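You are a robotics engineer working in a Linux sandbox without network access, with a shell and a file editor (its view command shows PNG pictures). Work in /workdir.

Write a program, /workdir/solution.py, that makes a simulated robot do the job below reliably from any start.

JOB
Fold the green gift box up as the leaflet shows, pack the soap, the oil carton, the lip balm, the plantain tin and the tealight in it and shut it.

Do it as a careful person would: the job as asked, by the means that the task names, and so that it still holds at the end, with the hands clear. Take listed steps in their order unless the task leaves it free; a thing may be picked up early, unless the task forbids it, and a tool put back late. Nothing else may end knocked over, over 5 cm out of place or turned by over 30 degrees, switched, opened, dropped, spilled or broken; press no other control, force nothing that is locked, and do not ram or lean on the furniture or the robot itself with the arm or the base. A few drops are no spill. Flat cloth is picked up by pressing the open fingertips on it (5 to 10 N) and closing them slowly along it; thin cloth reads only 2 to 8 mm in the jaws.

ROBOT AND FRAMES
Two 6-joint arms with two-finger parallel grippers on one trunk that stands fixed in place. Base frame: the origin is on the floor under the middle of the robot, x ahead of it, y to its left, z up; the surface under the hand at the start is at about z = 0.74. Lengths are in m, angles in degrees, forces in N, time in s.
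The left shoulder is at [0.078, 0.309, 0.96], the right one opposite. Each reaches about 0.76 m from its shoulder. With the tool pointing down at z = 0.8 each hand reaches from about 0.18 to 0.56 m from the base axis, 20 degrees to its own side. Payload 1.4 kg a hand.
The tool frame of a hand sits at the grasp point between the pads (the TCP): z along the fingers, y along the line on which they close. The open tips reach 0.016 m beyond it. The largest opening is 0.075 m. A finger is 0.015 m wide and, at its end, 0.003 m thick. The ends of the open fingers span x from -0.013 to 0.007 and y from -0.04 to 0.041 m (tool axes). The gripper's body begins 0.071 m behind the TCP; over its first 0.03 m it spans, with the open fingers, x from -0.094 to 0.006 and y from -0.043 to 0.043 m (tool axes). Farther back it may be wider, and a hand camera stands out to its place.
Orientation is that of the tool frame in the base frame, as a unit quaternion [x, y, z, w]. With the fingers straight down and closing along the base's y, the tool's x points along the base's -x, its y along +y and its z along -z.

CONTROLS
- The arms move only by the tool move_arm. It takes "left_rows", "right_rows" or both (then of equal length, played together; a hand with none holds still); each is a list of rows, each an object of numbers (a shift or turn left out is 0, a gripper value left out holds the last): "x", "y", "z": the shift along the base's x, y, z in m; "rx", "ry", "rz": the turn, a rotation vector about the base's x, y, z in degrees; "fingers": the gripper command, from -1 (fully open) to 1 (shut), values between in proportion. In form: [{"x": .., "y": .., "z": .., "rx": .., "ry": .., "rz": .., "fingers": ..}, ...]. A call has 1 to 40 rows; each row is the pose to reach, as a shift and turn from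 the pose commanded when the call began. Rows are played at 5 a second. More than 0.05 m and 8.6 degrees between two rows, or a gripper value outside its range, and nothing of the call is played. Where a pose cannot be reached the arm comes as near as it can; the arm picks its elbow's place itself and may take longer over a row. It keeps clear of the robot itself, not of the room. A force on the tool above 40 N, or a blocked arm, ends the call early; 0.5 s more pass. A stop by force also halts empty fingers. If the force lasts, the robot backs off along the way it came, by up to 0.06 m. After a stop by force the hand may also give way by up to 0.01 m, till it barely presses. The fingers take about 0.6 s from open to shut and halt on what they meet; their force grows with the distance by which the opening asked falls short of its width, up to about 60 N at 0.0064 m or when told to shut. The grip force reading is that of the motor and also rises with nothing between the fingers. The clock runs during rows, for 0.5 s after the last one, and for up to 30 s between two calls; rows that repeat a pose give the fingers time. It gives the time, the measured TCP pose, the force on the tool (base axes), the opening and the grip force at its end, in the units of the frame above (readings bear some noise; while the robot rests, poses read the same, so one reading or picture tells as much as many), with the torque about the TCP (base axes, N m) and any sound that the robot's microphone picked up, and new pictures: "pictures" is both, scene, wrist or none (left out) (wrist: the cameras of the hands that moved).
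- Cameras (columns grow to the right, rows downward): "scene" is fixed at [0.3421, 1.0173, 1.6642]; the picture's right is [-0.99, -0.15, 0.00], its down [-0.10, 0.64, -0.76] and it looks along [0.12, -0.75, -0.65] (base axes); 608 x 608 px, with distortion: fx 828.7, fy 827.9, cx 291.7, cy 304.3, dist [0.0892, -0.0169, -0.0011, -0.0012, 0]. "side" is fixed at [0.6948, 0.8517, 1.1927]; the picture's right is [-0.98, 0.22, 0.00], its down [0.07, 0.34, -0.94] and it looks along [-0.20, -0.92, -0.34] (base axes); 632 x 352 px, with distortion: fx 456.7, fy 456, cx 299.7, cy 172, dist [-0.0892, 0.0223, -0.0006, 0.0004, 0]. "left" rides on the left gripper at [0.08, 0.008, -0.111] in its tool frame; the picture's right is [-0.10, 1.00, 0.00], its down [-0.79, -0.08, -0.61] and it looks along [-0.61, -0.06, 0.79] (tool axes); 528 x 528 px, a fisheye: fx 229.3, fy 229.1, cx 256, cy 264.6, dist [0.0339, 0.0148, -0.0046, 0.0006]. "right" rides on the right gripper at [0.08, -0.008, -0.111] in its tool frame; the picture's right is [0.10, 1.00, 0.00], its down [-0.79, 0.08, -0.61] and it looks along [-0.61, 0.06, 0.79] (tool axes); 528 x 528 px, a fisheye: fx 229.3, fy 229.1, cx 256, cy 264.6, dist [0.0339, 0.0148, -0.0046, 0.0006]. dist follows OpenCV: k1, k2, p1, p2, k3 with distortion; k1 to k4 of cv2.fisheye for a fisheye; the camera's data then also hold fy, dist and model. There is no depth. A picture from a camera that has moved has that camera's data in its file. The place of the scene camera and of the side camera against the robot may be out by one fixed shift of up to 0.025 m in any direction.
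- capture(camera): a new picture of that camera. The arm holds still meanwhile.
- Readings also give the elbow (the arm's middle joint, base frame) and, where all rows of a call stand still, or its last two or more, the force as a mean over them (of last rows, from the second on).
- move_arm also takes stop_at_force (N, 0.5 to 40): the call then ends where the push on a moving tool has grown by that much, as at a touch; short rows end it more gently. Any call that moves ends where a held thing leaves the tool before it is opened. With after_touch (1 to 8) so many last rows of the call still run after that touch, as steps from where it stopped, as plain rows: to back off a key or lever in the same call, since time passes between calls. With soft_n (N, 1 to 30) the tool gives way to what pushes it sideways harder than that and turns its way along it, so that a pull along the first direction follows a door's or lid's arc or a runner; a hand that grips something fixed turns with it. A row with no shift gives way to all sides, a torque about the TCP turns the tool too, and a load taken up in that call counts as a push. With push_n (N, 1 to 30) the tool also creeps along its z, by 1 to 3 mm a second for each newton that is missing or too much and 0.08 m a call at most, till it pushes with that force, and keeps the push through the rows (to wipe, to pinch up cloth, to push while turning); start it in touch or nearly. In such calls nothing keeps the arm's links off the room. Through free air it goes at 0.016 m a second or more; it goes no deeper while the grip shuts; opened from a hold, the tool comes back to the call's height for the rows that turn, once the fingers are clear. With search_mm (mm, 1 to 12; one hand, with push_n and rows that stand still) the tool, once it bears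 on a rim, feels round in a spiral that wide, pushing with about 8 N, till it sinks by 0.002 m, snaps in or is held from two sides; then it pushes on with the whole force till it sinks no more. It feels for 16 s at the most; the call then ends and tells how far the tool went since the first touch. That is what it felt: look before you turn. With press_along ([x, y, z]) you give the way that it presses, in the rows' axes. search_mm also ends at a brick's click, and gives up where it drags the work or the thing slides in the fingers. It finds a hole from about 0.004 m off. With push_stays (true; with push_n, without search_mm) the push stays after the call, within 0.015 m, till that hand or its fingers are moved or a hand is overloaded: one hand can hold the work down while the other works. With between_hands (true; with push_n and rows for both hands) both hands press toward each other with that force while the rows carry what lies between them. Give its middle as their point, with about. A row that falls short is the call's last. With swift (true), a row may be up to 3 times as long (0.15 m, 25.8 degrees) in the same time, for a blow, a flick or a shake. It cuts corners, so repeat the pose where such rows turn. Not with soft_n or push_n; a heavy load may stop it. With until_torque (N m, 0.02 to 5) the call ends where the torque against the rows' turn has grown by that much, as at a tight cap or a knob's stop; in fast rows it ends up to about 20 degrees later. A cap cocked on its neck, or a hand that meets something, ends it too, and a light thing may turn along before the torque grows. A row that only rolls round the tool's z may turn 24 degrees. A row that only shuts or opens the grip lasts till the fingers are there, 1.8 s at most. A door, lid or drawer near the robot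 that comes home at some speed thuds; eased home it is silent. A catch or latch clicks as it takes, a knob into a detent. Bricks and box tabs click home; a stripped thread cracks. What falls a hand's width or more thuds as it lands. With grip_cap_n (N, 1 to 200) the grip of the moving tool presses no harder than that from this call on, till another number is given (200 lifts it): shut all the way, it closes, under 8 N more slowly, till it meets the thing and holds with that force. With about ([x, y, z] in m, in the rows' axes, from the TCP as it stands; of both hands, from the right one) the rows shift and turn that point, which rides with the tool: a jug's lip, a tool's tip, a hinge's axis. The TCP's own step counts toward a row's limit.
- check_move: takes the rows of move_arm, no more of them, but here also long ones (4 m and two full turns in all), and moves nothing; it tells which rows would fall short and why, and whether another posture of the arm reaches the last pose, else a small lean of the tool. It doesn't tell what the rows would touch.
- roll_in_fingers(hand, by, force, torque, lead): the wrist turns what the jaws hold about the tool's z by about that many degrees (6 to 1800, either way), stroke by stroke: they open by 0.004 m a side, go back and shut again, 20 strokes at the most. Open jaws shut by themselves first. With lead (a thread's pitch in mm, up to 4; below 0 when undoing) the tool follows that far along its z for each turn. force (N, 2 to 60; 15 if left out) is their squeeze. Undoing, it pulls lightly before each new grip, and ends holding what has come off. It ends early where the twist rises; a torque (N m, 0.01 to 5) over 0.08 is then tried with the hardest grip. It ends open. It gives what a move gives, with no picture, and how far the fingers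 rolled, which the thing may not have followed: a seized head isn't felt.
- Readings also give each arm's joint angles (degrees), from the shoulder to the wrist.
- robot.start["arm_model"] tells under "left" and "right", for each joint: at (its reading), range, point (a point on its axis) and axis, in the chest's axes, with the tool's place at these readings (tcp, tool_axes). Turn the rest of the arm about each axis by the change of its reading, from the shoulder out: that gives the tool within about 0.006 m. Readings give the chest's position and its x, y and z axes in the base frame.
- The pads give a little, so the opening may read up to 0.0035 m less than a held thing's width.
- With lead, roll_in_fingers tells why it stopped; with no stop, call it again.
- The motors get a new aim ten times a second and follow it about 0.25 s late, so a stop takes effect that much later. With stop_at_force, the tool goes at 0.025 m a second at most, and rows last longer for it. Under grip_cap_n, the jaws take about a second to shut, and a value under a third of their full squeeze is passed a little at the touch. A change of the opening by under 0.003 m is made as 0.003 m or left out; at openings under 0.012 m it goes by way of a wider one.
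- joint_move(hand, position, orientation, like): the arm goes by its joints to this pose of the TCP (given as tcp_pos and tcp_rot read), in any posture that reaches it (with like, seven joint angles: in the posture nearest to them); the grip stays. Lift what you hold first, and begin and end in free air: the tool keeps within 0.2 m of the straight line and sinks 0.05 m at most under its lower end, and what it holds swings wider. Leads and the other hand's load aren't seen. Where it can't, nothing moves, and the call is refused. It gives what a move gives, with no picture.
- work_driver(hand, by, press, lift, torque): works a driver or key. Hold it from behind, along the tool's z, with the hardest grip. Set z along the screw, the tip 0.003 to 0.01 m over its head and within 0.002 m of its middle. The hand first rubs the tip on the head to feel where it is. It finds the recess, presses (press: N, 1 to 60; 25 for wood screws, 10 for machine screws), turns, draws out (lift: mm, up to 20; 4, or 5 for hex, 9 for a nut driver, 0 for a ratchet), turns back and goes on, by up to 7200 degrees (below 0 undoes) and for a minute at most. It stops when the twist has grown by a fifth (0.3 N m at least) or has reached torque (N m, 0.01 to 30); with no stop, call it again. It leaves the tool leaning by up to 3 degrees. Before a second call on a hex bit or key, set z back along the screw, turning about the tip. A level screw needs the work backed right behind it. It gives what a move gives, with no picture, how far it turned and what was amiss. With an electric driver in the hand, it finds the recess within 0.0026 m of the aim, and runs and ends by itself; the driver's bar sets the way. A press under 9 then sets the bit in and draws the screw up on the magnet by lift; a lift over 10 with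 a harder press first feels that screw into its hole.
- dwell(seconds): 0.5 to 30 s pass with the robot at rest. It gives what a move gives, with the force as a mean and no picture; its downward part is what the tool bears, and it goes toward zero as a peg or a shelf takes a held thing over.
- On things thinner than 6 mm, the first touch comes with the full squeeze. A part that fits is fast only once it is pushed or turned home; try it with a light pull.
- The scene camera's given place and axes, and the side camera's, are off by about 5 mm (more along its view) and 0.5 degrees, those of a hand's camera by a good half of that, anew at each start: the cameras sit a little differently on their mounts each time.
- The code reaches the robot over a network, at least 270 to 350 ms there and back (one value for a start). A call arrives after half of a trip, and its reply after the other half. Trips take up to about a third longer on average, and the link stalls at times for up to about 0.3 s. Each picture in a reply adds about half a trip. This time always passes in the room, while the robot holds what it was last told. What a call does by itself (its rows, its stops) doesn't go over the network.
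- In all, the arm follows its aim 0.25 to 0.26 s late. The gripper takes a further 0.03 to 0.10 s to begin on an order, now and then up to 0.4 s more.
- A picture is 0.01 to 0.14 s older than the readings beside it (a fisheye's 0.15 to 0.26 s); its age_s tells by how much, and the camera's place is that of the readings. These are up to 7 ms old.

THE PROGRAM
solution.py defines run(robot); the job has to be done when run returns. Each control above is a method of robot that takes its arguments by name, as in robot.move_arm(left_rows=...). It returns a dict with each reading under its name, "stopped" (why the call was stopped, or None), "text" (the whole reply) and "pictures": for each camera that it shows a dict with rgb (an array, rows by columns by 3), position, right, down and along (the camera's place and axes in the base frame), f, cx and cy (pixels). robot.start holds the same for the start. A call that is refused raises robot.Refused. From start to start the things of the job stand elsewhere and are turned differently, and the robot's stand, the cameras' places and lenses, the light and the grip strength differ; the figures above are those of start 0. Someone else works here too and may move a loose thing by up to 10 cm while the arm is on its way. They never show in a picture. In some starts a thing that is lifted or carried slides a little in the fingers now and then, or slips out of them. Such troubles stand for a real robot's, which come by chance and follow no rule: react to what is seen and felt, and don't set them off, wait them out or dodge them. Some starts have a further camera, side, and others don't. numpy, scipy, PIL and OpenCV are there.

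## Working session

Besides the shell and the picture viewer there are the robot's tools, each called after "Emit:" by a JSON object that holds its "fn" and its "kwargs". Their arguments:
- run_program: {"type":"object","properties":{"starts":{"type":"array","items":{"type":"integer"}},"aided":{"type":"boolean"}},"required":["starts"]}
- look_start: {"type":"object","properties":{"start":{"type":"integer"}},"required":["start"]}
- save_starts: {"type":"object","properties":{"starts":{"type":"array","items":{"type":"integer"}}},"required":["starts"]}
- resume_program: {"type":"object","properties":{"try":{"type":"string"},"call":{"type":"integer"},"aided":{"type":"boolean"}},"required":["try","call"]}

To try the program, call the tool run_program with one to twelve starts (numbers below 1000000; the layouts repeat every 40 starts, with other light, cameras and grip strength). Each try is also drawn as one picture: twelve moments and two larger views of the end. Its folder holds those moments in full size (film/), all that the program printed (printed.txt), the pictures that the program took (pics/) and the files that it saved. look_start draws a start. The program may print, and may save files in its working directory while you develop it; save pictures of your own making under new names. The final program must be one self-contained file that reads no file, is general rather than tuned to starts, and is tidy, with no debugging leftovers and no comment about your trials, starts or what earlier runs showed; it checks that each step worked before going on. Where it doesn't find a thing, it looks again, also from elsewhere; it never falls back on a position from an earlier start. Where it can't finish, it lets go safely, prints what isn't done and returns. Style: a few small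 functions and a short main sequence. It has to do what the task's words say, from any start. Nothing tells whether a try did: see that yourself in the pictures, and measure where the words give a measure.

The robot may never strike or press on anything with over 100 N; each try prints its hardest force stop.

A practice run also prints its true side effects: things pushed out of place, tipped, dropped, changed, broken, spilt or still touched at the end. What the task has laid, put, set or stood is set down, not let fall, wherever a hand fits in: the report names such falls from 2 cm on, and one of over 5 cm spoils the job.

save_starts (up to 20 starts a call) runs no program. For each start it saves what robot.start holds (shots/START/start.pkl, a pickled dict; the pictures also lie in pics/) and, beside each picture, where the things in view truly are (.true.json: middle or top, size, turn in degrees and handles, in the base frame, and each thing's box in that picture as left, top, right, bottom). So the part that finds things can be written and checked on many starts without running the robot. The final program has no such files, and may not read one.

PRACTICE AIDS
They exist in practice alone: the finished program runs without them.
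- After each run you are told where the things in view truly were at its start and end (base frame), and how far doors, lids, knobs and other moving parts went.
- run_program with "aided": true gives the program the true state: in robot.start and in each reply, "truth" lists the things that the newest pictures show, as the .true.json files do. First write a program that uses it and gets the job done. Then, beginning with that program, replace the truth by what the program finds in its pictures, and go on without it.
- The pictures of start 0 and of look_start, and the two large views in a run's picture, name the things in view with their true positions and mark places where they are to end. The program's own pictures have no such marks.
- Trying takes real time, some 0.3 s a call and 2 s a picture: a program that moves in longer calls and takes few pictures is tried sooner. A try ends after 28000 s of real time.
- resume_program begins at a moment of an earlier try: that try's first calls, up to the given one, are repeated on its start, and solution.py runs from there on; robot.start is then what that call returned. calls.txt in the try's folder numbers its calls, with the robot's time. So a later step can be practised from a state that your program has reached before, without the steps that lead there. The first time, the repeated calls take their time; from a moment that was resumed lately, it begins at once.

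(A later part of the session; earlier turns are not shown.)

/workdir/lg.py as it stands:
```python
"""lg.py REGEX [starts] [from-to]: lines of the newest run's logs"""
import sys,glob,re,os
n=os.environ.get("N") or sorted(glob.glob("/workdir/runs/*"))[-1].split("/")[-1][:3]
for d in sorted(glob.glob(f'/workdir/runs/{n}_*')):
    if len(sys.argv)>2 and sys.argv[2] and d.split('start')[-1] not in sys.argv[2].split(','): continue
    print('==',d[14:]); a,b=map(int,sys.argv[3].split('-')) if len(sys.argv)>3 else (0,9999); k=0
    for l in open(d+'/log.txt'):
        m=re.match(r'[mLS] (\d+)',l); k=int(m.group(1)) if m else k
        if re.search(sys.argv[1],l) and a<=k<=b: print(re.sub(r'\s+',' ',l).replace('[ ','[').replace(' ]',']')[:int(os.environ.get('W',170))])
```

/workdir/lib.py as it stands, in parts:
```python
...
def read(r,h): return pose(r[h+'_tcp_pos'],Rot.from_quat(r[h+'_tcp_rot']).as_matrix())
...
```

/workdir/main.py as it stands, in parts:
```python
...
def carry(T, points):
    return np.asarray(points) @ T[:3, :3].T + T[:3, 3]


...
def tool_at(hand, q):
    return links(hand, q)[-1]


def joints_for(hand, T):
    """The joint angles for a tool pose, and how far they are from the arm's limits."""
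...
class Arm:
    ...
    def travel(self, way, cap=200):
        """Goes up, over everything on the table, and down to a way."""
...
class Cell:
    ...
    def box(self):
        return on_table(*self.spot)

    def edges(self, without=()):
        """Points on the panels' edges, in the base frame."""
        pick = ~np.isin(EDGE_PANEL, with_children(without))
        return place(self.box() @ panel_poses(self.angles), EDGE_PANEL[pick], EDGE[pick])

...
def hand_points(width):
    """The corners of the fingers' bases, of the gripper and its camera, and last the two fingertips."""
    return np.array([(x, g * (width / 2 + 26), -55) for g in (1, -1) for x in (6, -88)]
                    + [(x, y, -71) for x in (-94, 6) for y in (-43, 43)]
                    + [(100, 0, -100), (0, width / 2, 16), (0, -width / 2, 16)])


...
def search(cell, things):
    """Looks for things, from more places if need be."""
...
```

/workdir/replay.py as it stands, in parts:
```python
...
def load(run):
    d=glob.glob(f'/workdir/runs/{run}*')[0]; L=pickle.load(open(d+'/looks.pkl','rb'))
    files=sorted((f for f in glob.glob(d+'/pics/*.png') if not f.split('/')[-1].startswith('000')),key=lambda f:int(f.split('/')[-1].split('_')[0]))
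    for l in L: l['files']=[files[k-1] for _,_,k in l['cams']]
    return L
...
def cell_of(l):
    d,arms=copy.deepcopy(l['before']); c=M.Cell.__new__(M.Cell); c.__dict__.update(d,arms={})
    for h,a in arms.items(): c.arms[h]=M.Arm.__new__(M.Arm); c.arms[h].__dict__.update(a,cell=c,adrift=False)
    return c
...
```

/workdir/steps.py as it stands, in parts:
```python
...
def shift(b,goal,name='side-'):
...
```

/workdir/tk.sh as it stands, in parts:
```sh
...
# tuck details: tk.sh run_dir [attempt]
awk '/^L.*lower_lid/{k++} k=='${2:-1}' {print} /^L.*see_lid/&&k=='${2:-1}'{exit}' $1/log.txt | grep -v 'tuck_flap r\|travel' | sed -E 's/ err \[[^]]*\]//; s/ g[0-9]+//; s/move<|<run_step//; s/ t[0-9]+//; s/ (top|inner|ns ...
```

View /workdir/v/a.png

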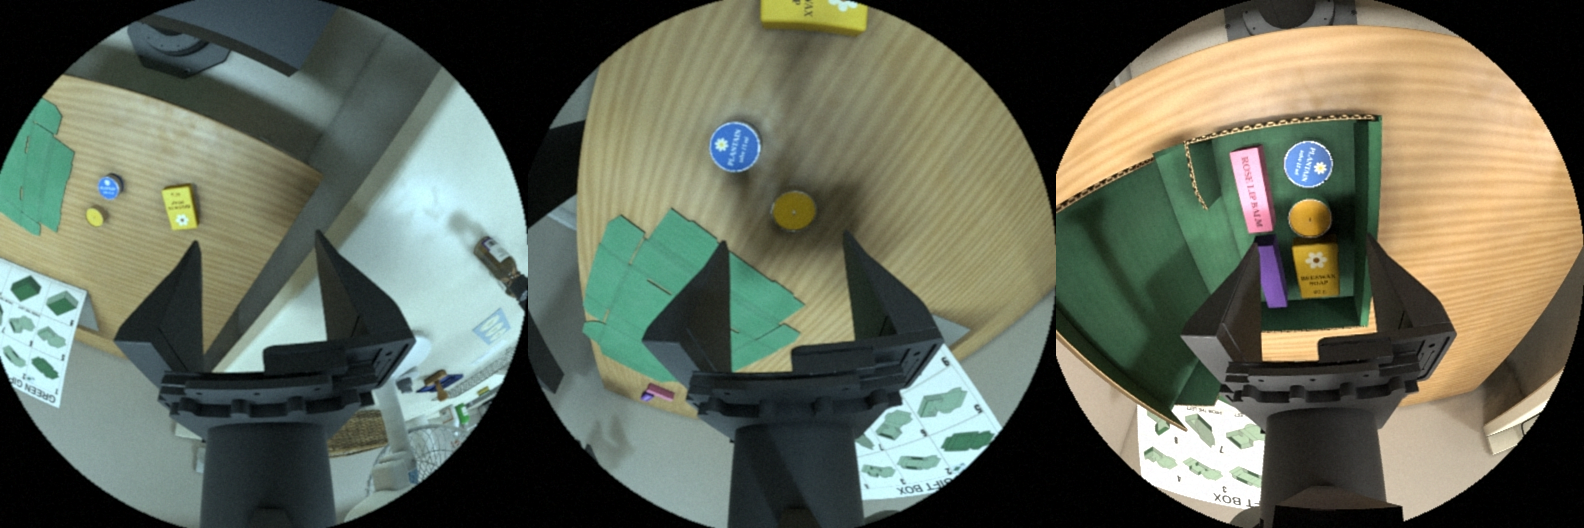

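```bash
cd /workdir; W=170 python3 lg.py '^[mLSBN]' 23 663-680 | sed -E 's/ err \[[^]]*\]//; s/ g[0-9]+//; s/move<|<run_step//; s/ (top|inner|ns|fs|nfe|ffe|nbe|fbe|front)[:=][-0-9/]*//g'
python3 - <<'E'
import sys; sys.path.insert(0,'/workdir')
from replay import *
a=[l for l in load('091_start23') if 664<=l['n']<=680]
print([l['n'] for l in a])
cv2.imwrite('v/a.png',np.hstack([cv2.imread(f)[:528] for f in (a[-2]['files'][0],a[-1]['files'][0],a[-1]['files'][1])]))
E
```

```text
== 091_start23
S 663 t1455 pack oil carton box(401 2 0) back=46 flap=62 nw=88 lid=15 fw=89 
m 666 t1463 travel r (-200 -349 74) e(6 -1 -0) w75 
L 669 take<bring r 301 d[-0.7 -1.8 -0.] BAD lid:20/15 nw:91/88 
N lip balm True (203 -347 0) true(211 -348 751 1 0) 
m 670 t1468 take r (-207 -345 28) e(7 -2 1) w43 
m 671 t1469 settle<take r (-196 -348 28) e(-4 1 2) w43 
m 672 t1470 take r (-207 -346 4) e(7 -1 -0) w43 
m 673 t1472 settle<take r (-202 -346 4) e(2 -1 -0) w43 
m 674 t1475 take r (-197 -347 4) e(-3 0 -0) w22 
m 675 t1476 take r (-195 -347 30) e(-5 -0 3) w22 
m 676 t1482 travel r (-56 -27 76) e(8 -5 -3) w22 box(337 -77 13) back=90 lid=80 
L 679 bring<pack r 145 d[-3.2 9.3 -0.] BAD back:45/90 lid:20/81 flap:62/58 nw:91/88 flap=58 
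m 680 t1489 bring r (-43 -19 51) e(-3 -14 -17) w22 box(311 -106 18) back=87 flap=24 lid=89 
[669, 679]
```

View /workdir/v/a.png

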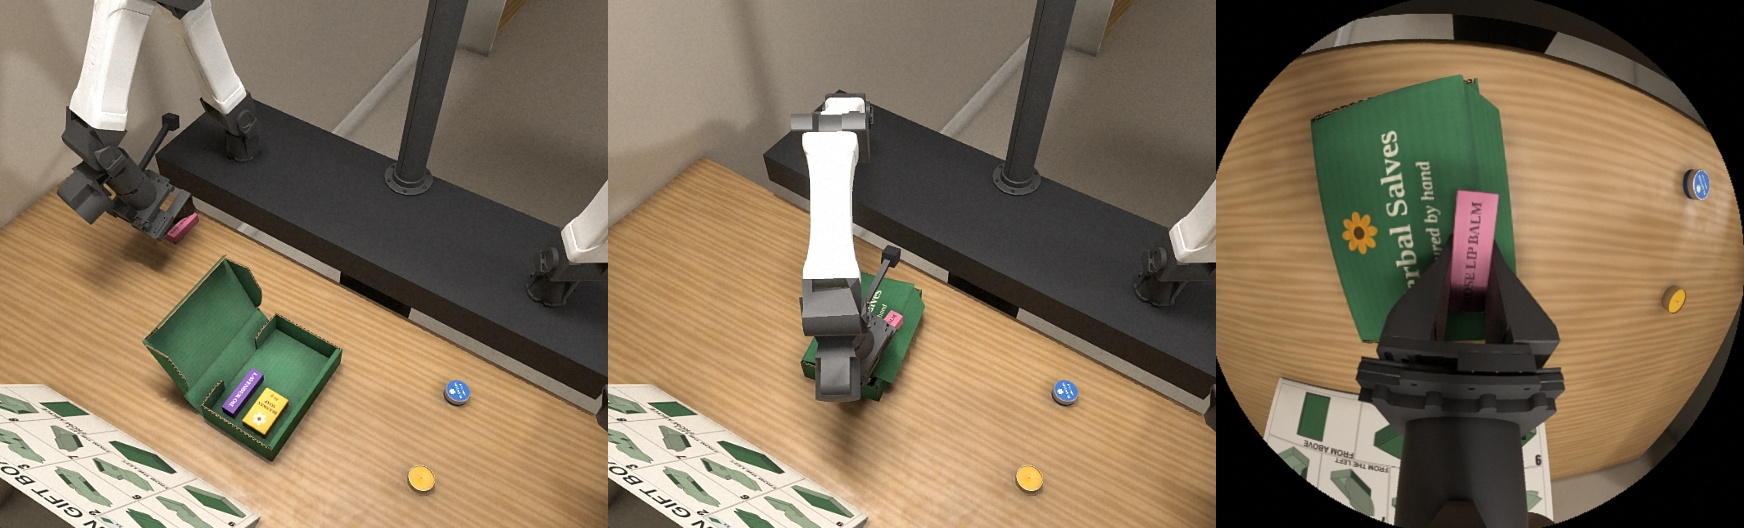

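```bash
cd /workdir; cat > /tmp/t5.py <<'E'
import sys; sys.path.insert(0,'/workdir')
from replay import *
S=pickle.load(open('runs/091_start23/cell.pkl','rb'))
L=load('091_start23'); l=[l for l in L if l['n']==669][0]
c=cell_of({'before':S[675][3]}); c.reply=l['reply']; a=c.arms[1]
goal=S[676][3][1][1]['way']
print(c.angles['back'],c.angles['lid'],c.angles['flap'])
def play(aims,cap=200):
    E=c.edges()
    for T,w in aims:
        q,res=M.joints_for(1,T); W=a.shift@M.tool_at(1,q+a.error); P=M.carry(W,M.hand_points(22))
        print(M.carry(np.linalg.inv(c.box())@W,M.TIP),q,'%.0f'%res,'%.0f'%np.linalg.norm(P[:,None]-E,axis=2).min())
a.play=play; a.travel(goal)
E
python3 /tmp/t5.py; sed -n '675,677p' runs/091_start23/calls.txt
```

```text
44.60983483622586 19.716381563433348 61.57620759979197
[-193.3 -349.5   79.7] [-12.4  13.2 131.4  51.7  93.9  -7.1] 36 151
[-178.3 -337.    78.8] [ -9.6  18.1 126.5  54.2  92.1  -4.8] 34 140
[-158.8 -328.6   84.1] [ -7.2  20.3 121.7  56.7  91.3  -2.5] 31 131
[-140.2 -318.6   89.3] [ -4.8  22.5 116.8  59.3  90.5  -0.2] 29 121
[-122.8 -307.2   94.5] [ -2.4  24.7 111.9  61.8  89.7   2.1] 26 109
[-106.5 -294.4  103. ] [ -0.   26.6 106.8  65.   88.9   4.3] 23 97
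[ -91.4 -280.4  118.6] [  2.4  27.8 100.8  69.6  88.1   6.6] 18 85
[ -77.7 -265.3  134.3] [ 4.7 29.3 94.6 74.2 87.3  8.8] 14 77
[ -65.5 -249.2  150.3] [ 7.1 31.  88.1 78.8 86.6 11. ] 9 70
[ -54.8 -232.2  167. ] [ 9.4 32.9 81.2 83.7 85.8 13.3] 4 68
[ -26.6 -210.6  174.9] [11.7 35.1 73.7 84.  85.  15.5] 4 52
[   0.4 -186.6  182. ] [14.1 37.7 66.1 84.  84.3 17.7] 4 40
[  12.1 -164.3  179.7] [16.4 40.6 61.5 84.  83.5 19.9] 4 20
[  22.3 -141.1  177.7] [18.7 43.3 56.9 84.  82.7 22.1] 4 4
[  30.6 -117.1  175.9] [21.  46.  52.2 84.  82.  24.3] 4 6
[ 37.1 -92.4 174.4] [23.3 48.7 47.6 84.  81.2 26.5] 4 31
[ 41.7 -67.3 173.3] [25.6 51.3 42.9 84.  80.5 28.7] 4 56
[ 44.3 -41.8 172.5] [28.  53.9 38.3 84.  79.7 30.9] 4 74
[ 45.  -16.  172.1] [30.3 56.5 33.5 84.  79.  33.1] 4 89
[ 18.8  -5.9 152.6] [32.6 57.  37.9 84.  78.2 35.3] 4 90
[ -6.    3.6 138.8] [34.9 57.3 41.5 84.  77.4 37.5] 4 84
[-30.7 -13.4 133.8] [34.9 54.1 50.  84.  77.4 37.5] 4 71
[-55.1 -30.2  94.6] [34.9 57.5 55.7 83.4 77.4 37.5] 5 48
[-56.1 -30.9  62.5] [34.9 59.4 59.6 77.6 77.4 37.5] 10 31
675 1476.7 s move_arm
676 1482.5 s move_arm
677 1483.8 s dwell
```

```bash
cd /workdir; python3 - <<'E'
import glob,re,numpy as np
seen=set()
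for d in sorted(glob.glob('runs/0[6-9]*')):
    try: lines=open(d+'/log.txt').read().split('\n')
    except FileNotFoundError: continue
    box=None; th={}; took=set(); last=None; t=0
    for l in lines:
        m=re.search(r' t(\d+) ',l); t=m.group(1) if m else t
        m=re.search(r'box\((-?\d+) (-?\d+) (-?\d+)\)',l)
        if m and l[0] in 'mL':
            b=np.array(m.groups(),float)
            if box is not None and np.hypot(*(b-box)[:2])>25 and ('travel' in l or l[0]=='L'): print(d[5:],'BOX',t,box,b,l[:40])
            box=b
        m=re.match(r'N (.*?) (True|False).*true\((-?\d+) (-?\d+)',l)
        if m:
            n=m.group(1); p=np.array(m.groups()[2:],float); last=n
            if n in th and n not in took and np.hypot(*(p-th[n]))>12: print(d[5:],n,t,th[n],p)
            th[n]=p; took.discard(n)
        if 'move<take' in l: took.add(last)
E
```

```text
087_start17 BOX 2128 [367.  76.   3.] [370.  32.  14.] m 940 t2128 move<travel l (-542 159 205)
087_start17 BOX 2338 [387. 144.   4.] [395.  52.   7.] m 1047 t2338 move<travel r (-156 -532 20
087_start9 lip balm 27 [ 514. -318.] [ 566. -393.]
089_start23 plantain tin 1487 [243. 257.] [208. 189.]
089_start50 oil carton 1571 [ 345. -355.] [ 282. -360.]
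089_start62 soap 476 [467. 307.] [548. 294.]
091_start23 lip balm 1352 [ 305. -332.] [ 211. -348.]
091_start23 BOX 1482 [401.   2.   0.] [337. -77.  13.] m 676 t1482 move<travel r (-56 -27 76) e
091_start23 lip balm 1527 [ 301. -108.] [ 315. -236.]
091_start23 BOX 1535 [ 312. -114.   19.] [320. -10.  -5.] m 701 t1535 move<travel r (-59 -111 73) 
091_start23 soap 1666 [445.  20.] [338.  24.]
091_start23 oil carton 1666 [438. -31.] [347. -11.]
091_start23 BOX 1691 [302.  51.   5.] [312.  79.  -7.] m 796 t1691 move<travel l (41 -29 65) e(
091_start23 lip balm 1731 [253.   9.] [250.  93.]
091_start23 plantain tin 1731 [235.  61.] [236. 149.]
091_start23 tealight 1731 [288.  67.] [287. 144.]
091_start75 soap 2170 [498.  22.] [479.  13.]
```

```bash
cd /workdir; python3 - <<'E'
import glob,re,numpy as np
out=[]
for d in sorted(glob.glob('runs/08[5-9]*')+glob.glob('runs/09[1-9]*')):
    try: lines=open(d+'/log.txt').read().split('\n')
    except FileNotFoundError: continue
    pr=[]
    for l in lines:
        if 'move<prise' in l: pr.append(l)
        if l.startswith('K'):
            if l.startswith('K top') and len(pr)>=4:
                g=lambda l:[float(x) for x in re.search(r'\((-?\d+) (-?\d+) (-?\d+)\) e\(.*?\) w(\d+)',l).groups()]
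                a,b=g(pr[-2]),g(pr[-1]); t=l.split()
                out.append('%.0f/%.0f>%.0f/%.0f:%s%s'%(a[1]-a[3]/2,a[3],b[1]-b[3]/2*.75,b[3],t[-2],'+'+t[-1]+'!' if abs(float(t[-1]))>3 else ''))
            pr=[]
print(len(out),'  '.join(out))
E
grep -h '^S.*crease top' runs/08[3-9]*/log.txt runs/09*/log.txt | grep -o 'inner=[-0-9]*\|crease top' | tr '\n' ' ' | sed 's/crease top/./g'
```

```text
106 106/61>106/37:1  104/64>103/39:1  105/62>104/41:1  105/62>103/41:1  104/65>108/38:13  101/66>105/47:10  104/62>104/54:22  104/65>106/44:6  102/66>107/42:15  103/66>107/40:7  104/65>112/28:16  102/65>101/42:3  104/63>108/43:13  104/64>104/36:1  106/62>105/41:1  107/62>106/38:1  104/65>109/33:13  101/66>106/48:14  102/65>103/43:3  104/62>102/44:3  102/65>103/39:3  102/64>104/34:3  102/64>104/34:4  102/65>105/42:5  102/65>106/46:12  102/66>102/42:1  104/64>104/44:5  104/63>107/43:10  110/49>106/0:8  104/63>108/48:18  103/66>105/45:13  105/64>108/38:14  104/65>104/39:5  106/63>115/10:11  102/64>101/43:1  103/64>105/27:1  103/64>102/41:1  102/65>102/37:1  102/63>106/27:1  104/63>103/43:3  103/64>101/42:3  102/63>106/40:10  103/66>106/46:13  102/65>105/45:8  104/64>110/49:16  102/64>105/30:2  104/63>110/37:10  104/62>109/39:18  103/64>104/48:9  104/63>109/48:19  103/66>105/47:10  116/35>105/0:9  104/64>108/50:18  104/65>102/41:1  105/62>104/41:1  103/64>104/42:1  104/64>105/38:1  105/62>105/35:1  103/64>104/40:1  104/64>102/39:1  103/64>103/42:4  115/52>110/50:12  103/64>102/43:1  105/64>103/39:1  106/62>105/35:1  105/62>103/39:1  106/64>102/43:1  106/63>103/41:1  106/63>103/42:3  104/64>102/44:4  106/62>108/46:14  104/65>104/40:0  104/63>107/25:0  106/63>106/44:7  106/61>102/55:20  102/65>104/40:1  103/64>104/31:1  104/64>103/37:1  104/65>105/26:1  104/64>102/40:1  105/62>103/41:1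  104/63>101/42:1  104/63>103/37:1  102/65>106/35:1  104/64>111/24:1  104/65>104/29:2  104/63>105/43:7  105/62>108/39:7  105/62>105/45:19  103/64>103/41:1  104/61>107/30:1  107/60>105/40:1  104/64>102/40:1  112/54>117/30:-1+14!  102/66>102/43:5  105/62>108/44:12  104/65>105/42:7  105/62>107/45:11  104/63>102/43:1  101/66>104/28:0  105/62>103/39:1  102/66>102/36:1  113/52>110/39:4  104/62>107/38:7  114/52>111/49:14  103/64>105/45:12
. inner=4 . inner=2 . inner=5 . inner=5 . . inner=7 . inner=5 . . inner=10 . inner=2 . inner=11 . . . . inner=6 . . inner=5 . . . inner=4 . inner=3 . inner=13 . inner=76 . inner=4 . . . inner=3 
```

```bash
cd /workdir; ls; wc -l src/*.py; cat /tmp/sub.py; cat solution.py
```

```text
__pycache__
box.py
brief.py
build.py
cam.py
coll.py
dev.py
exp.py
finger.py
fit0.py
kin.py
ks.sh
last.sh
lg.py
lib.py
main.py
mock.py
mont.py
old
ops.py
ops_anchor.py
pics
plan.py
replay.py
runs
shots
solution.py
src
start0
steps.py
tk.sh
v
work.py
  244 src/1_base.py
  249 src/2_vision.py
  279 src/3_arms.py
  127 src/4_plan.py
  333 src/5_fold.py
  180 src/6_pack.py
  267 src/7_main.py
 1679 total
def sub(f,a,b):
    s=open('/workdir/src/'+f).read(); assert s.count(a)==1,(f,a,s.count(a)); open('/workdir/src/'+f,'w').write(s.replace(a,b))
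import sys; sys.path.insert(0,'/workdir')
import dev, main as M, numpy as np
def run(robot): dev.start(robot,M.run,None)
```

```bash
cd /workdir; cat src/1_base.py src/2_vision.py
```

```text
"""Folds the green gift box, packs five things in it and shuts it.

Lengths are in mm, angles in degrees, forces in N. The box's frame has its origin under the middle
of its floor, u along the front wall and v toward it. A panel's angle is 0 where it lies flat.
"""
import math
import re
from collections import namedtuple
from contextlib import suppress
from functools import lru_cache, partial
from itertools import product

import cv2
import numpy as np
from scipy.ndimage import map_coordinates
from scipy.spatial.transform import Rotation

TABLE = 740.0


class Failed(Exception):
    """A step could not be done."""


class Blocked(Failed):
    """A move ended early."""


# ---------------------------------------------------------------- geometry

def sin(a):
    return math.sin(math.radians(a))


def cos(a):
    return math.cos(math.radians(a))


def atan(y, x):
    return math.degrees(math.atan2(y, x))


def rx(a):
    c, s = cos(a), sin(a)
    return np.array([[1, 0, 0], [0, c, -s], [0, s, c]])


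def ry(a):
    c, s = cos(a), sin(a)
    return np.array([[c, 0, s], [0, 1, 0], [-s, 0, c]])


def rz(a):
    c, s = cos(a), sin(a)
    return np.array([[c, -s, 0], [s, c, 0], [0, 0, 1]])


def pose(position, turn=np.eye(3)):
    T = np.eye(4)
    T[:3, :3], T[:3, 3] = turn, position
    return T


def nudge(six):
    """The pose of a shift and a rotation vector."""
    return pose(six[:3], Rotation.from_rotvec(six[3:], degrees=True).as_matrix())


def between(A, B):
    """The shift and the rotation vector that lead from pose A to pose B."""
    turn = Rotation.from_matrix(B[:3, :3] @ A[:3, :3].T)
    return np.r_[B[:3, 3] - A[:3, 3], turn.as_rotvec(degrees=True)]


def line(A, B, step, turn, least=1):
    """Evenly spaced poses after A up to B."""
    d = between(A, B)
    n = int(max(np.linalg.norm(d[:3]) / step, np.linalg.norm(d[3:]) / turn, least - 1)) + 1
    parts = [nudge(d * k / n) for k in range(1, n + 1)]
    return [pose(A[:3, 3] + P[:3, 3], P[:3, :3] @ A[:3, :3]) for P in parts]


def carry(T, points):
    return np.asarray(points) @ T[:3, :3].T + T[:3, 3]


def on_table(x, y, yaw):
    return pose([x, y, TABLE], rz(yaw))


# ---------------------------------------------------------------- the arms' geometry

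LEFT, RIGHT = -1, 1
NAME = {LEFT: "left", RIGHT: "right"}
DOWN = np.diag([-1.0, 1, -1])
LOWEST = np.array([-148, -88, 2, -88, 2, -118.0])
HIGHEST = np.array([173, 118, 175, 88, 178, 118.0])
WRIST_TO_TCP = np.array([44, 0, 166.3])
TIP = np.array([-2, 0, 16.0])


def shoulder(hand):
    return np.array([60, -300 * hand, 960.0])


def links(hand, q):
    """The frames of an arm's links; the last is the tool's."""
    base = rz(hand * q[0])
    upper = pose(shoulder(hand) + base @ [20, 0, 0], base @ ry(q[1]))
    lower = upper @ pose([0, 0, 264], ry(q[2] - 90))
    pitch = lower @ pose([245, 0, 60], ry(q[3] - 90))
    wrist = pitch @ pose([0, 0, -74], rx(hand * (90 - q[4])))
    tool = wrist @ pose([0, 0, 0], rz(-hand * q[5]) @ DOWN) @ pose(WRIST_TO_TCP)
    return pose(shoulder(hand), base), upper, lower, pitch, wrist, tool


def tool_at(hand, q):
    return links(hand, q)[-1]


def joints_for(hand, T):
    """The joint angles for a tool pose, and how far they are from the arm's limits."""
    w = carry(T, -WRIST_TO_TCP) - shoulder(hand)
    heading = atan(w[1], w[0])
    M = rz(-heading) @ T[:3, :3] @ DOWN
    pitch, swing = atan(M[0, 2], M[2, 2]), atan(-M[1, 2], np.hypot(M[0, 2], M[2, 2]))
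    r, z = np.hypot(w[0], w[1]) - 20 + 74 * sin(pitch), w[2] + 74 * cos(pitch)
    a, b, span = 264, np.hypot(245, 60), np.hypot(r, z)
    fold = math.degrees(math.acos(max(-1, min((span ** 2 - a * a - b * b) / (2 * a * b), 1))))
    lift, elbow = atan(r, z) - atan(b * sin(fold), a + b * cos(fold)), fold + atan(60, 245)
    q = np.array([hand * heading, lift, elbow, pitch + 180 - lift - elbow, 90 - hand * swing,
                  -hand * atan(M[1, 0], M[1, 1])])
    return q, min((q - LOWEST).min(), (HIGHEST - q).min(), a + b - span)


def base_shift(hand, error):
    """The shift of an arm that goes with errors in its joints, as it reads true amid its work space."""
    middle = pose([390, -260 * hand, 820], DOWN)
    return pose((middle - tool_at(hand, joints_for(hand, middle)[0] + error))[:3, 3])


def torques(hand, q, load):
    """The joint torques that put a force and a moment on the tool."""
    F = links(hand, q)
    axes = hand * F[0][:3, 2], F[1][:3, 1], F[2][:3, 1], F[3][:3, 1], -hand * F[4][:3, 0], -hand * F[4][:3, 2]
    levers = F[5][:3, 3] - np.array([F[k][:3, 3] for k in (0, 1, 2, 3, 4, 4)])
    return np.c_[np.cross(axes, levers), axes] @ load


# ---------------------------------------------------------------- the blank

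CARD = 2.8
Panel = namedtuple("Panel", "parent hinge out outline")


def lay_out():
    """The flat blank: each panel's parent, a point on its crease, its way from there, its outline."""
    def across(parent, v, out, half):
        return Panel(parent, (0, v), out, np.array(half + [(-a, b) for a, b in half[::-1]]))

    panels = {
        "floor": across(None, 0, 90, [(101.5, 66.5), (101.5, -66.5)]),
        "front": across("floor", 66.5, 90, [(100.3, 115.5), (100.3, 66.5)]),
        "top": across("front", 115.5, 90, [(97.5, 122.4), (97.5, 115.5)]),
        "inner": across("top", 122.4, 90, [(37, 169.5), (38, 172.5), (71, 172.5), (72, 169.5),
                                           (94.6, 169.5), (97.5, 122.4)]),
        "back": across("floor", -66.5, -90, [(100.3, -66.5), (100.3, -115.7)]),
        "lid": across("back", -115.7, -90, [(97, -115.7), (97, -238.6)]),
        "flap": across("lid", -238.6, -90, [(90.5, -238.6), (79.8, -276)]),
    }
    for g, end in ((-1, "near"), (1, "far")):
        for name, parent, hinge, out, outline in (
            ("side", "floor", (101.5, 0), 90 - 90 * g,
             [(101.5, 63.2), (149.1, 63.2), (149.1, -63.2), (101.5, -63.2)]),
            ("front ear", end + " side", (101.5, 63.2), 90,
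             [(103, 123.3), (137.7, 123.3), (147.3, 103), (147.4, 63.2), (103, 63.2)]),
            ("back ear", end + " side", (101.5, -63.2), -90,
             [(103, -63.2), (147.4, -63.2), (147.3, -97), (138, -117.1), (103, -117.1)]),
            ("wing", "lid", (97, -190), 90 - 90 * g,
             [(97, -119.8), (110.6, -125.8), (120.8, -136.4), (130.4, -151.7), (136.9, -167),
              (136.9, -213), (97, -229)]),
        ):
            panels[f"{end} {name}"] = Panel(parent, (g * hinge[0], hinge[1]), out,
                                            np.array(outline)[::g] * [g, 1])
    return panels


PANELS = lay_out()
INDEX = {name: k for k, name in enumerate(PANELS)}


@lru_cache(1000)
def bend(name, angle):
    panel = PANELS[name]
    turn, hinge = rz(panel.out) @ ry(-angle) @ rz(-panel.out), np.array([*panel.hinge, CARD / 2])
    return pose(hinge - turn @ hinge, turn)


def panel_poses(angles):
    """Where the panels are in the box's frame, as moves from their places in the flat blank."""
    poses = [np.eye(4)]
    for name, panel in list(PANELS.items())[1:]:
        poses.append(poses[INDEX[panel.parent]] @ bend(name, angles.get(name, 0)))
    return np.array(poses)


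def with_children(names):
    found = set(names)
    for name, panel in PANELS.items():
        if panel.parent in found:
            found.add(name)
    return sorted(INDEX[name] for name in found)


def sides_of(outline):
    """The start, the run and the outward normal of each side of a clockwise outline."""
    runs = np.roll(outline, -1, 0) - outline
    return zip(outline, runs, runs[:, ::-1] * [-1, 1] / np.linalg.norm(runs, axis=1)[:, None])


def edge_points(step=4):
    rows = [(*(start + run * (i + 0.5) / n), 0, *normal, 0, k)
            for k, panel in enumerate(PANELS.values()) for start, run, normal in sides_of(panel.outline)
            for n in [int(np.linalg.norm(run) / step)] if n > 1 for i in range(n)]
    rows = np.array(rows)
    return rows[:, :3], rows[:, 3:6], rows[:, 6].astype(int)


def bounds(outline):
    """The planes round a panel as rows (normal, distance); its two faces come first."""
    hull = cv2.convexHull(np.float32(outline), clockwise=True)[:, 0]
    rim = [(*normal, 0, normal @ start) for start, _, normal in sides_of(hull)]
    return np.array([(0, 0, 1, CARD), (0, 0, -1, 0), *rim])


EDGE, EDGE_NORMAL, EDGE_PANEL = edge_points()
BOUNDS = [bounds(panel.outline) for panel in PANELS.values()]


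def place(poses, panels, points):
    """Points of the flat blank, each carried by the pose of its panel."""
    return np.einsum("nij,nj->ni", poses[panels, :3, :3], points) + poses[panels, :3, 3]


# ---------------------------------------------------------------- pictures

class Picture:
    """A camera's picture with its lens. Points and rays are in the camera's frame."""

    def __init__(self, data):
        u, _, vt = np.linalg.svd(np.c_[data["right"], data["down"], data["along"]])
        self.pose = pose(1000 * np.array(data["position"]), u @ vt)
        self.focal, self.centre = np.array([data["f"], data["fy"]]), np.array([data["cx"], data["cy"]])
        self.dist, self.fisheye = np.array(data["dist"]), data["model"] == "fisheye"
        self.rgb = cv2.GaussianBlur(np.float32(data["rgb"]), (0, 0), 0.7)
        red, green, blue = self.rgb.transpose(2, 0, 1)
        self.value = self.rgb.max(2)
        self.green = (green - red) / (green + red + 20)
        self.card = np.float32((self.green > 0.06) & (green > blue)) - ((self.green < -0.05) & (self.value > 45))

    def bent(self, r):
        """How far from the picture's middle the lens puts what an ideal one puts at r."""
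        terms = self.dist[:4] if self.fisheye else self.dist[:2]
        return r * (1 + sum(k * r ** (2 * n + 2) for n, k in enumerate(terms)))

    def project(self, P):
        side = np.hypot(P[..., 0], P[..., 1]) + 1e-9
        r = self.bent(np.arctan2(side, P[..., 2]) if self.fisheye else side / P[..., 2])
        return self.centre + self.focal * P[..., :2] * (r / side)[..., None]

    def rays(self, pixels):
        flat = (pixels - self.centre) / self.focal
        seen = r = np.linalg.norm(flat, axis=-1, keepdims=True) + 1e-9
        for _ in range(12):
            r = r * seen / self.bent(r)
        off = r if self.fisheye else np.arctan(r)
        return np.concatenate([flat / seen * np.sin(off), np.cos(off)], -1)

    def pixels(self, stride):
        rows, columns = self.value.shape
        return np.mgrid[:columns:stride, :rows:stride].reshape(2, -1).T


def sample(layer, pixels):
    return map_coordinates(layer, [pixels[..., 1], pixels[..., 0]], order=1)


def slopes(function, x, scale):
    """A function's value and its derivatives; those with no scale are left out."""
    value = function(x)
    return value, np.array([(function(x + d) - value) / d.sum() if d.any() else 0 * value
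                            for d in np.diag(scale * 1e-3)]).T


def robust_step(miss, J, offset, weight, spread):
    """The step that takes the misses toward zero, heeding the prior and slighting outliers."""
    step = np.zeros(len(offset))
    for _ in range(5):
        w = 1 / (1 + ((miss + J @ step) / spread) ** 2) / 2.25
        info = J.T @ (J * w[:, None]) + weight
        step = -np.linalg.solve(info, J.T @ (w * miss) + weight @ offset)
    return step, info


FINGER_OUTLINE = np.array([
    [-36, 0, -30], [-31.1, 0, -22], [-27.3, 0, -16], [-23.6, 0, -10], [-20.3, 0, -5], [-17.1, 0, 0],
    [-12.9, 0, 5], [-7.6, 0, 11], [-5, 0.3, 15.4], [6, 3.6, 8], [6, 5.1, 0], [6, 6.9, -10],
    [6, 8.9, -16], [6, 11.4, -22], [6, 14.8, -30], [6, 18.1, -38]])


def camera_mount(picture, stated, width):
    """The pose of a hand's camera in the tool's frame, from the outline of the fingers it sees."""
    def outline(x):
        view = np.linalg.inv(stated @ nudge(x))
        return np.array([picture.project(carry(view, (FINGER_OUTLINE + [0, width / 2, 0]) * [1, g, 1]))
                         for g in (1, -1)])

    light = np.log(picture.value + 60)
    x, scale = np.zeros(6), np.array([3, 3, 3, 0.3, 0.3, 0.3])
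    for reach in (18, 12, 8, 5, 3, 2, 2):
        pixels = outline(x)
        normal = np.gradient(pixels, axis=1)[..., ::-1] * [[[1, -1]], [[-1, 1]]]
        normal = (normal / np.linalg.norm(normal, axis=-1, keepdims=True)).reshape(-1, 2)
        pixels, s = pixels.reshape(-1, 2), np.arange(-reach, reach + 0.01, 0.1)
        outside, inside, deep = (sample(light, pixels[:, None] + (s + d)[:, None] * normal[:, None])
                                 for d in (1, -1, -2))
        rise = outside - inside - 0.5 * np.maximum(deep - 4.9, 0)
        found, ok = pixels + s[rise.argmax(1), None] * normal, rise.max(1) > 0.15
        miss, J = slopes(lambda x: ((outline(x).reshape(-1, 2) - found) * normal).sum(1)[ok], x, scale)
        x = x + robust_step(miss, J, x, np.diag((3 * scale) ** -2), max(reach / 5, 0.4))[0]
    return stated @ nudge(x)


def render(poses, panels, rays, behind=None):
    """How far each ray goes to the given panels, and whether it ends on a green face there."""
    depth, green = behind or (np.full(len(rays), np.inf), np.zeros(len(rays), bool))
    for k in panels:
        normals = BOUNDS[k][:, :3] @ poses[k, :3, :3].T
        slope = np.float32(normals) @ rays.T + np.float32(1e-9)
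        t = np.float32(BOUNDS[k][:, 3] + normals @ poses[k, :3, 3])[:, None] / slope
        entry = np.where(slope < 0, t, 0)
        near = entry.max(0)
        hit = (near > 0) & (near < depth) & (near < np.where(slope > 0, t, np.inf).min(0))
        depth, green = np.where(hit, near, depth), np.where(hit, entry[:2].max(0) == near, green)
    return depth, green


def green_edges(picture, poses, panels):
    """The edge points at which the picture should turn from green to card edge or table."""
    pick = np.isin(EDGE_PANEL, panels)
    owner, points = EDGE_PANEL[pick], EDGE[pick]
    up, out = poses[owner, :3, 2], np.einsum("nij,nj->ni", poses[owner, :3, :3], EDGE_NORMAL[pick])
    points = points + np.outer((place(poses, owner, points) * up).sum(1) < 0, [0, 0, CARD])
    X = place(poses, owner, points)
    pixels = picture.project(X)
    normal = (picture.project(X + 0.1 * np.cross(up, out)) - pixels)[:, ::-1] * [1, -1]
    normal *= np.sign(((picture.project(X + 0.1 * out) - pixels) * normal).sum(1))[:, None]
    normal /= np.linalg.norm(normal, axis=1)[:, None] + 1e-12
    distance = np.linalg.norm(X, axis=1)
    ok = (pixels > 5).all(1) & (pixels < np.array(picture.value.shape[::-1]) - 5).all(1)
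    ok &= X[:, 2] > 0.42 * distance
    for offset, expected in ((-2.5, True), (1, False), (3, False)):
        depth, green = render(poses, range(len(PANELS)), np.float32(picture.rays(pixels + offset * normal)))
        ok &= (green == expected) & (depth > 0.9 * distance)
    return points[ok], owner[ok], pixels[ok], normal[ok]


def nearest_edges(picture, pixels, normal, reach):
    """Where the green ends along each normal, if it does within reach."""
    s = np.arange(-reach - 2.5, reach + 2.6, 0.5)
    path = pixels[:, None] + s[:, None] * normal[:, None]
    G, card = sample(picture.green, path), sample(picture.card, path)
    ends = (G[:, 4:-6] > 0.02) & (G[:, 5:-5] <= 0.02) & (card[:, :-10] > 0.5) & (card[:, 10:] < -0.5)
    i, k = np.arange(len(pixels)), np.where(ends, abs(s[4:-6]), np.inf).argmin(1)
    inside, outside = G[i, k + 4], G[i, k + 5]
    return ends[i, k], pixels + (s[k + 4] + 0.5 * (inside - 0.02) / (inside - outside + 1e-9))[:, None] * normal


def fit_edges(pictures, model, prior, cov, start, free, panels, reaches):
    """Fits the free parameters to the green edges. The model gives the panels' poses in each camera's frame.

    Each of reaches is one round: how many pixels off the edges may be in each picture.
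    Returns the parameters, their covariance and, for each picture, how many edge points it bears out.
    """
    x, weight = start, np.linalg.inv(cov)
    for round_ in reaches:
        found = []
        for picture, poses, reach in zip(pictures, model(x), round_):
            points, owner, pixels, normal = green_edges(picture, poses, panels)
            ok, ends = nearest_edges(picture, pixels, normal, reach)
            found.append((picture, points[ok], owner[ok], ends[ok], normal[ok]))

        def misses(x):
            return [((picture.project(place(poses, owner, points)) - ends) * normal).sum(1)
                    for poses, (picture, points, owner, ends, normal) in zip(model(x), found)]

        miss, J = slopes(lambda x: np.concatenate(misses(x)), x, np.isin(range(len(x)), free))
        spread = np.concatenate([np.full(len(entry[1]), reach / 4) for entry, reach in zip(found, round_)])
        step, info = robust_step(miss, J, x - prior, weight, spread)
        x = x + step
    return x, np.linalg.inv(info), [int((abs(miss) < 1).sum()) for miss in misses(x)]


def best_angles(pictures, views, angles, choices):
    """Of the choices for some panels' angles, the one whose look the pictures match best."""
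    moving = with_children(choices[0])
    still = [k for k in INDEX.values() if k not in moving]
    options = np.array([panel_poses({**angles, **choice}) for choice in choices])
    pick = np.isin(EDGE_PANEL, moving)
    swept = np.concatenate([place(poses, EDGE_PANEL[pick], EDGE[pick]) for poses in options[::3]])
    scores = np.zeros(len(choices))
    for picture, view in zip(pictures, views):
        seen = picture.project(carry(view, swept)).clip(-500, 1100)
        region = cv2.fillConvexPoly(np.zeros(picture.value.shape, np.uint8), cv2.convexHull(np.int32(seen)), 1)
        pixels = picture.pixels(2)
        pixels = pixels[(region * picture.card)[pixels[:, 1], pixels[:, 0]] != 0]
        rays, card = np.float32(picture.rays(pixels)), picture.card[pixels[:, 1], pixels[:, 0]]
        behind = render(view @ options[0], still, rays)
        scores += [card @ render(view @ poses, moving, rays, behind)[1] for poses in options]
    return choices[scores.argmax()]


def best_place(picture, camera, angles, panels, guess):
    """The box's x, y and yaw, not far from a guess, at which its panels cover the most green."""
    def cover(options):
        seen = picture.project(np.array([carry(view @ on_table(*option), points) for option in options]))
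        return sample(card, seen).mean(1)

    grid = np.mgrid[-144:150:16, -270:175:16].reshape(2, -1).T
    owner, k = np.nonzero([(grid @ planes[2:, :2].T < planes[2:, 3]).all(1) & (k in panels)
                           for k, planes in enumerate(BOUNDS)])
    points = place(panel_poses(angles), owner, np.c_[grid[k], np.full(len(k), CARD / 2)])
    view, best, card = np.linalg.inv(camera), guess, cv2.GaussianBlur(picture.card, (0, 0), 2)
    for reach in ([135, 135, 32], [50, 50, 12], [20, 20, 5], [8, 8, 2]):
        options = best + np.mgrid[-1:1:7j, -1:1:7j, -1:1:7j].reshape(3, -1).T * reach
        best = options[cover(options).argmax()]
    return best


# Colours as log(red / green) and log(green / blue), less those of the table's wood.
COLOURS = {"wood": (0, 0), "grey": (-0.2, -0.3), "green": (-0.65, -0.1), "yellow": (-0.03, 0.4),
           "purple": (0.11, -0.8), "pink": (0.24, -0.48), "blue": (-0.5, -0.65)}


def patches(picture, colour):
    """The convex outlines of the patches of a colour."""
    hue = -np.diff(np.log(picture.rgb + 8), axis=2)
    hue -= np.median(hue[(hue[..., 0] > 0.15) & (hue[..., 1] > 0.2) & (picture.value > 70)], axis=0)
    nearest = np.argmin([((hue - centre) ** 2).sum(2) for centre in COLOURS.values()], axis=0)
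    mask = np.uint8((nearest == list(COLOURS).index(colour)) & (picture.value > 35))
    for clean in (cv2.MORPH_OPEN, cv2.MORPH_DILATE):
        mask = cv2.morphologyEx(mask, clean, np.ones((3, 3), np.uint8))
    outlines = cv2.findContours(mask, cv2.RETR_EXTERNAL, cv2.CHAIN_APPROX_SIMPLE)[0]
    return [cv2.convexHull(np.float32(outline)) for outline in outlines if cv2.contourArea(outline) > 70]


class Thing:
    """Something to pack: a carton, or a round thing if it is as long as wide. Its yaw is that of its length."""

    def __init__(self, name, colour, size, slot):
        self.name, self.colour, self.slot = name, colour, slot
        self.length, self.width, self.height = size
        self.round, self.spot = self.length == self.width, None
        shape = np.array([(cos(a), sin(a)) for a in range(0, 360, 15)])
        self.outline = (shape if self.round else np.clip(shape * 2 ** 0.5, -1, 1)) * size[:2] / 2

    def rim(self, spot=None, height=None):
        level = np.full(len(self.outline), self.height if height is None else height)
        return carry(on_table(*(self.spot if spot is None else spot)), np.c_[self.outline, level])

    def sightings(self, picture, camera, floor=0):
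        """Where the patches of its colour would put it, each with how well its outline fits there."""
        def fit(x):
            levels = [self.height] if self.round else [0, self.height]
            solid = np.concatenate([self.rim(x[:3], floor + level) for level in levels])
            hull = cv2.convexHull(np.float32(picture.project(carry(view, solid))))
            hull = np.float32(hull + (hull - hull.mean(0)) * x[3] / 100)
            shared = cv2.intersectConvexConvex(hull, patch)[0]
            return shared / (cv2.contourArea(hull) + cv2.contourArea(patch) - shared) - (x[3] / 50) ** 2

        view, found = np.linalg.inv(camera), []
        for patch in patches(picture, self.colour):
            ray = camera[:3, :3] @ picture.rays(np.array(cv2.minAreaRect(patch)[0]))
            level = TABLE + floor + self.height * (1 if self.round else 0.5)
            x, y, _ = camera[:3, 3] + ray * (level - camera[2, 3]) / ray[2]
            if ray[2] < -0.4 and 150 < x < 750 and abs(y) < 750:
                best = max((np.array([x, y, yaw, 0]) for yaw in range(-90, 90, 10)), key=fit)
                for step in (4, 4, 2, 2, 2, 1, 1, 1, 0.5, 0.5):
                    best = max(best + step * np.r_[np.zeros((1, 4)), np.eye(4), -np.eye(4)], key=fit)
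                found.append((fit(best), best[:3]))
        return found
```

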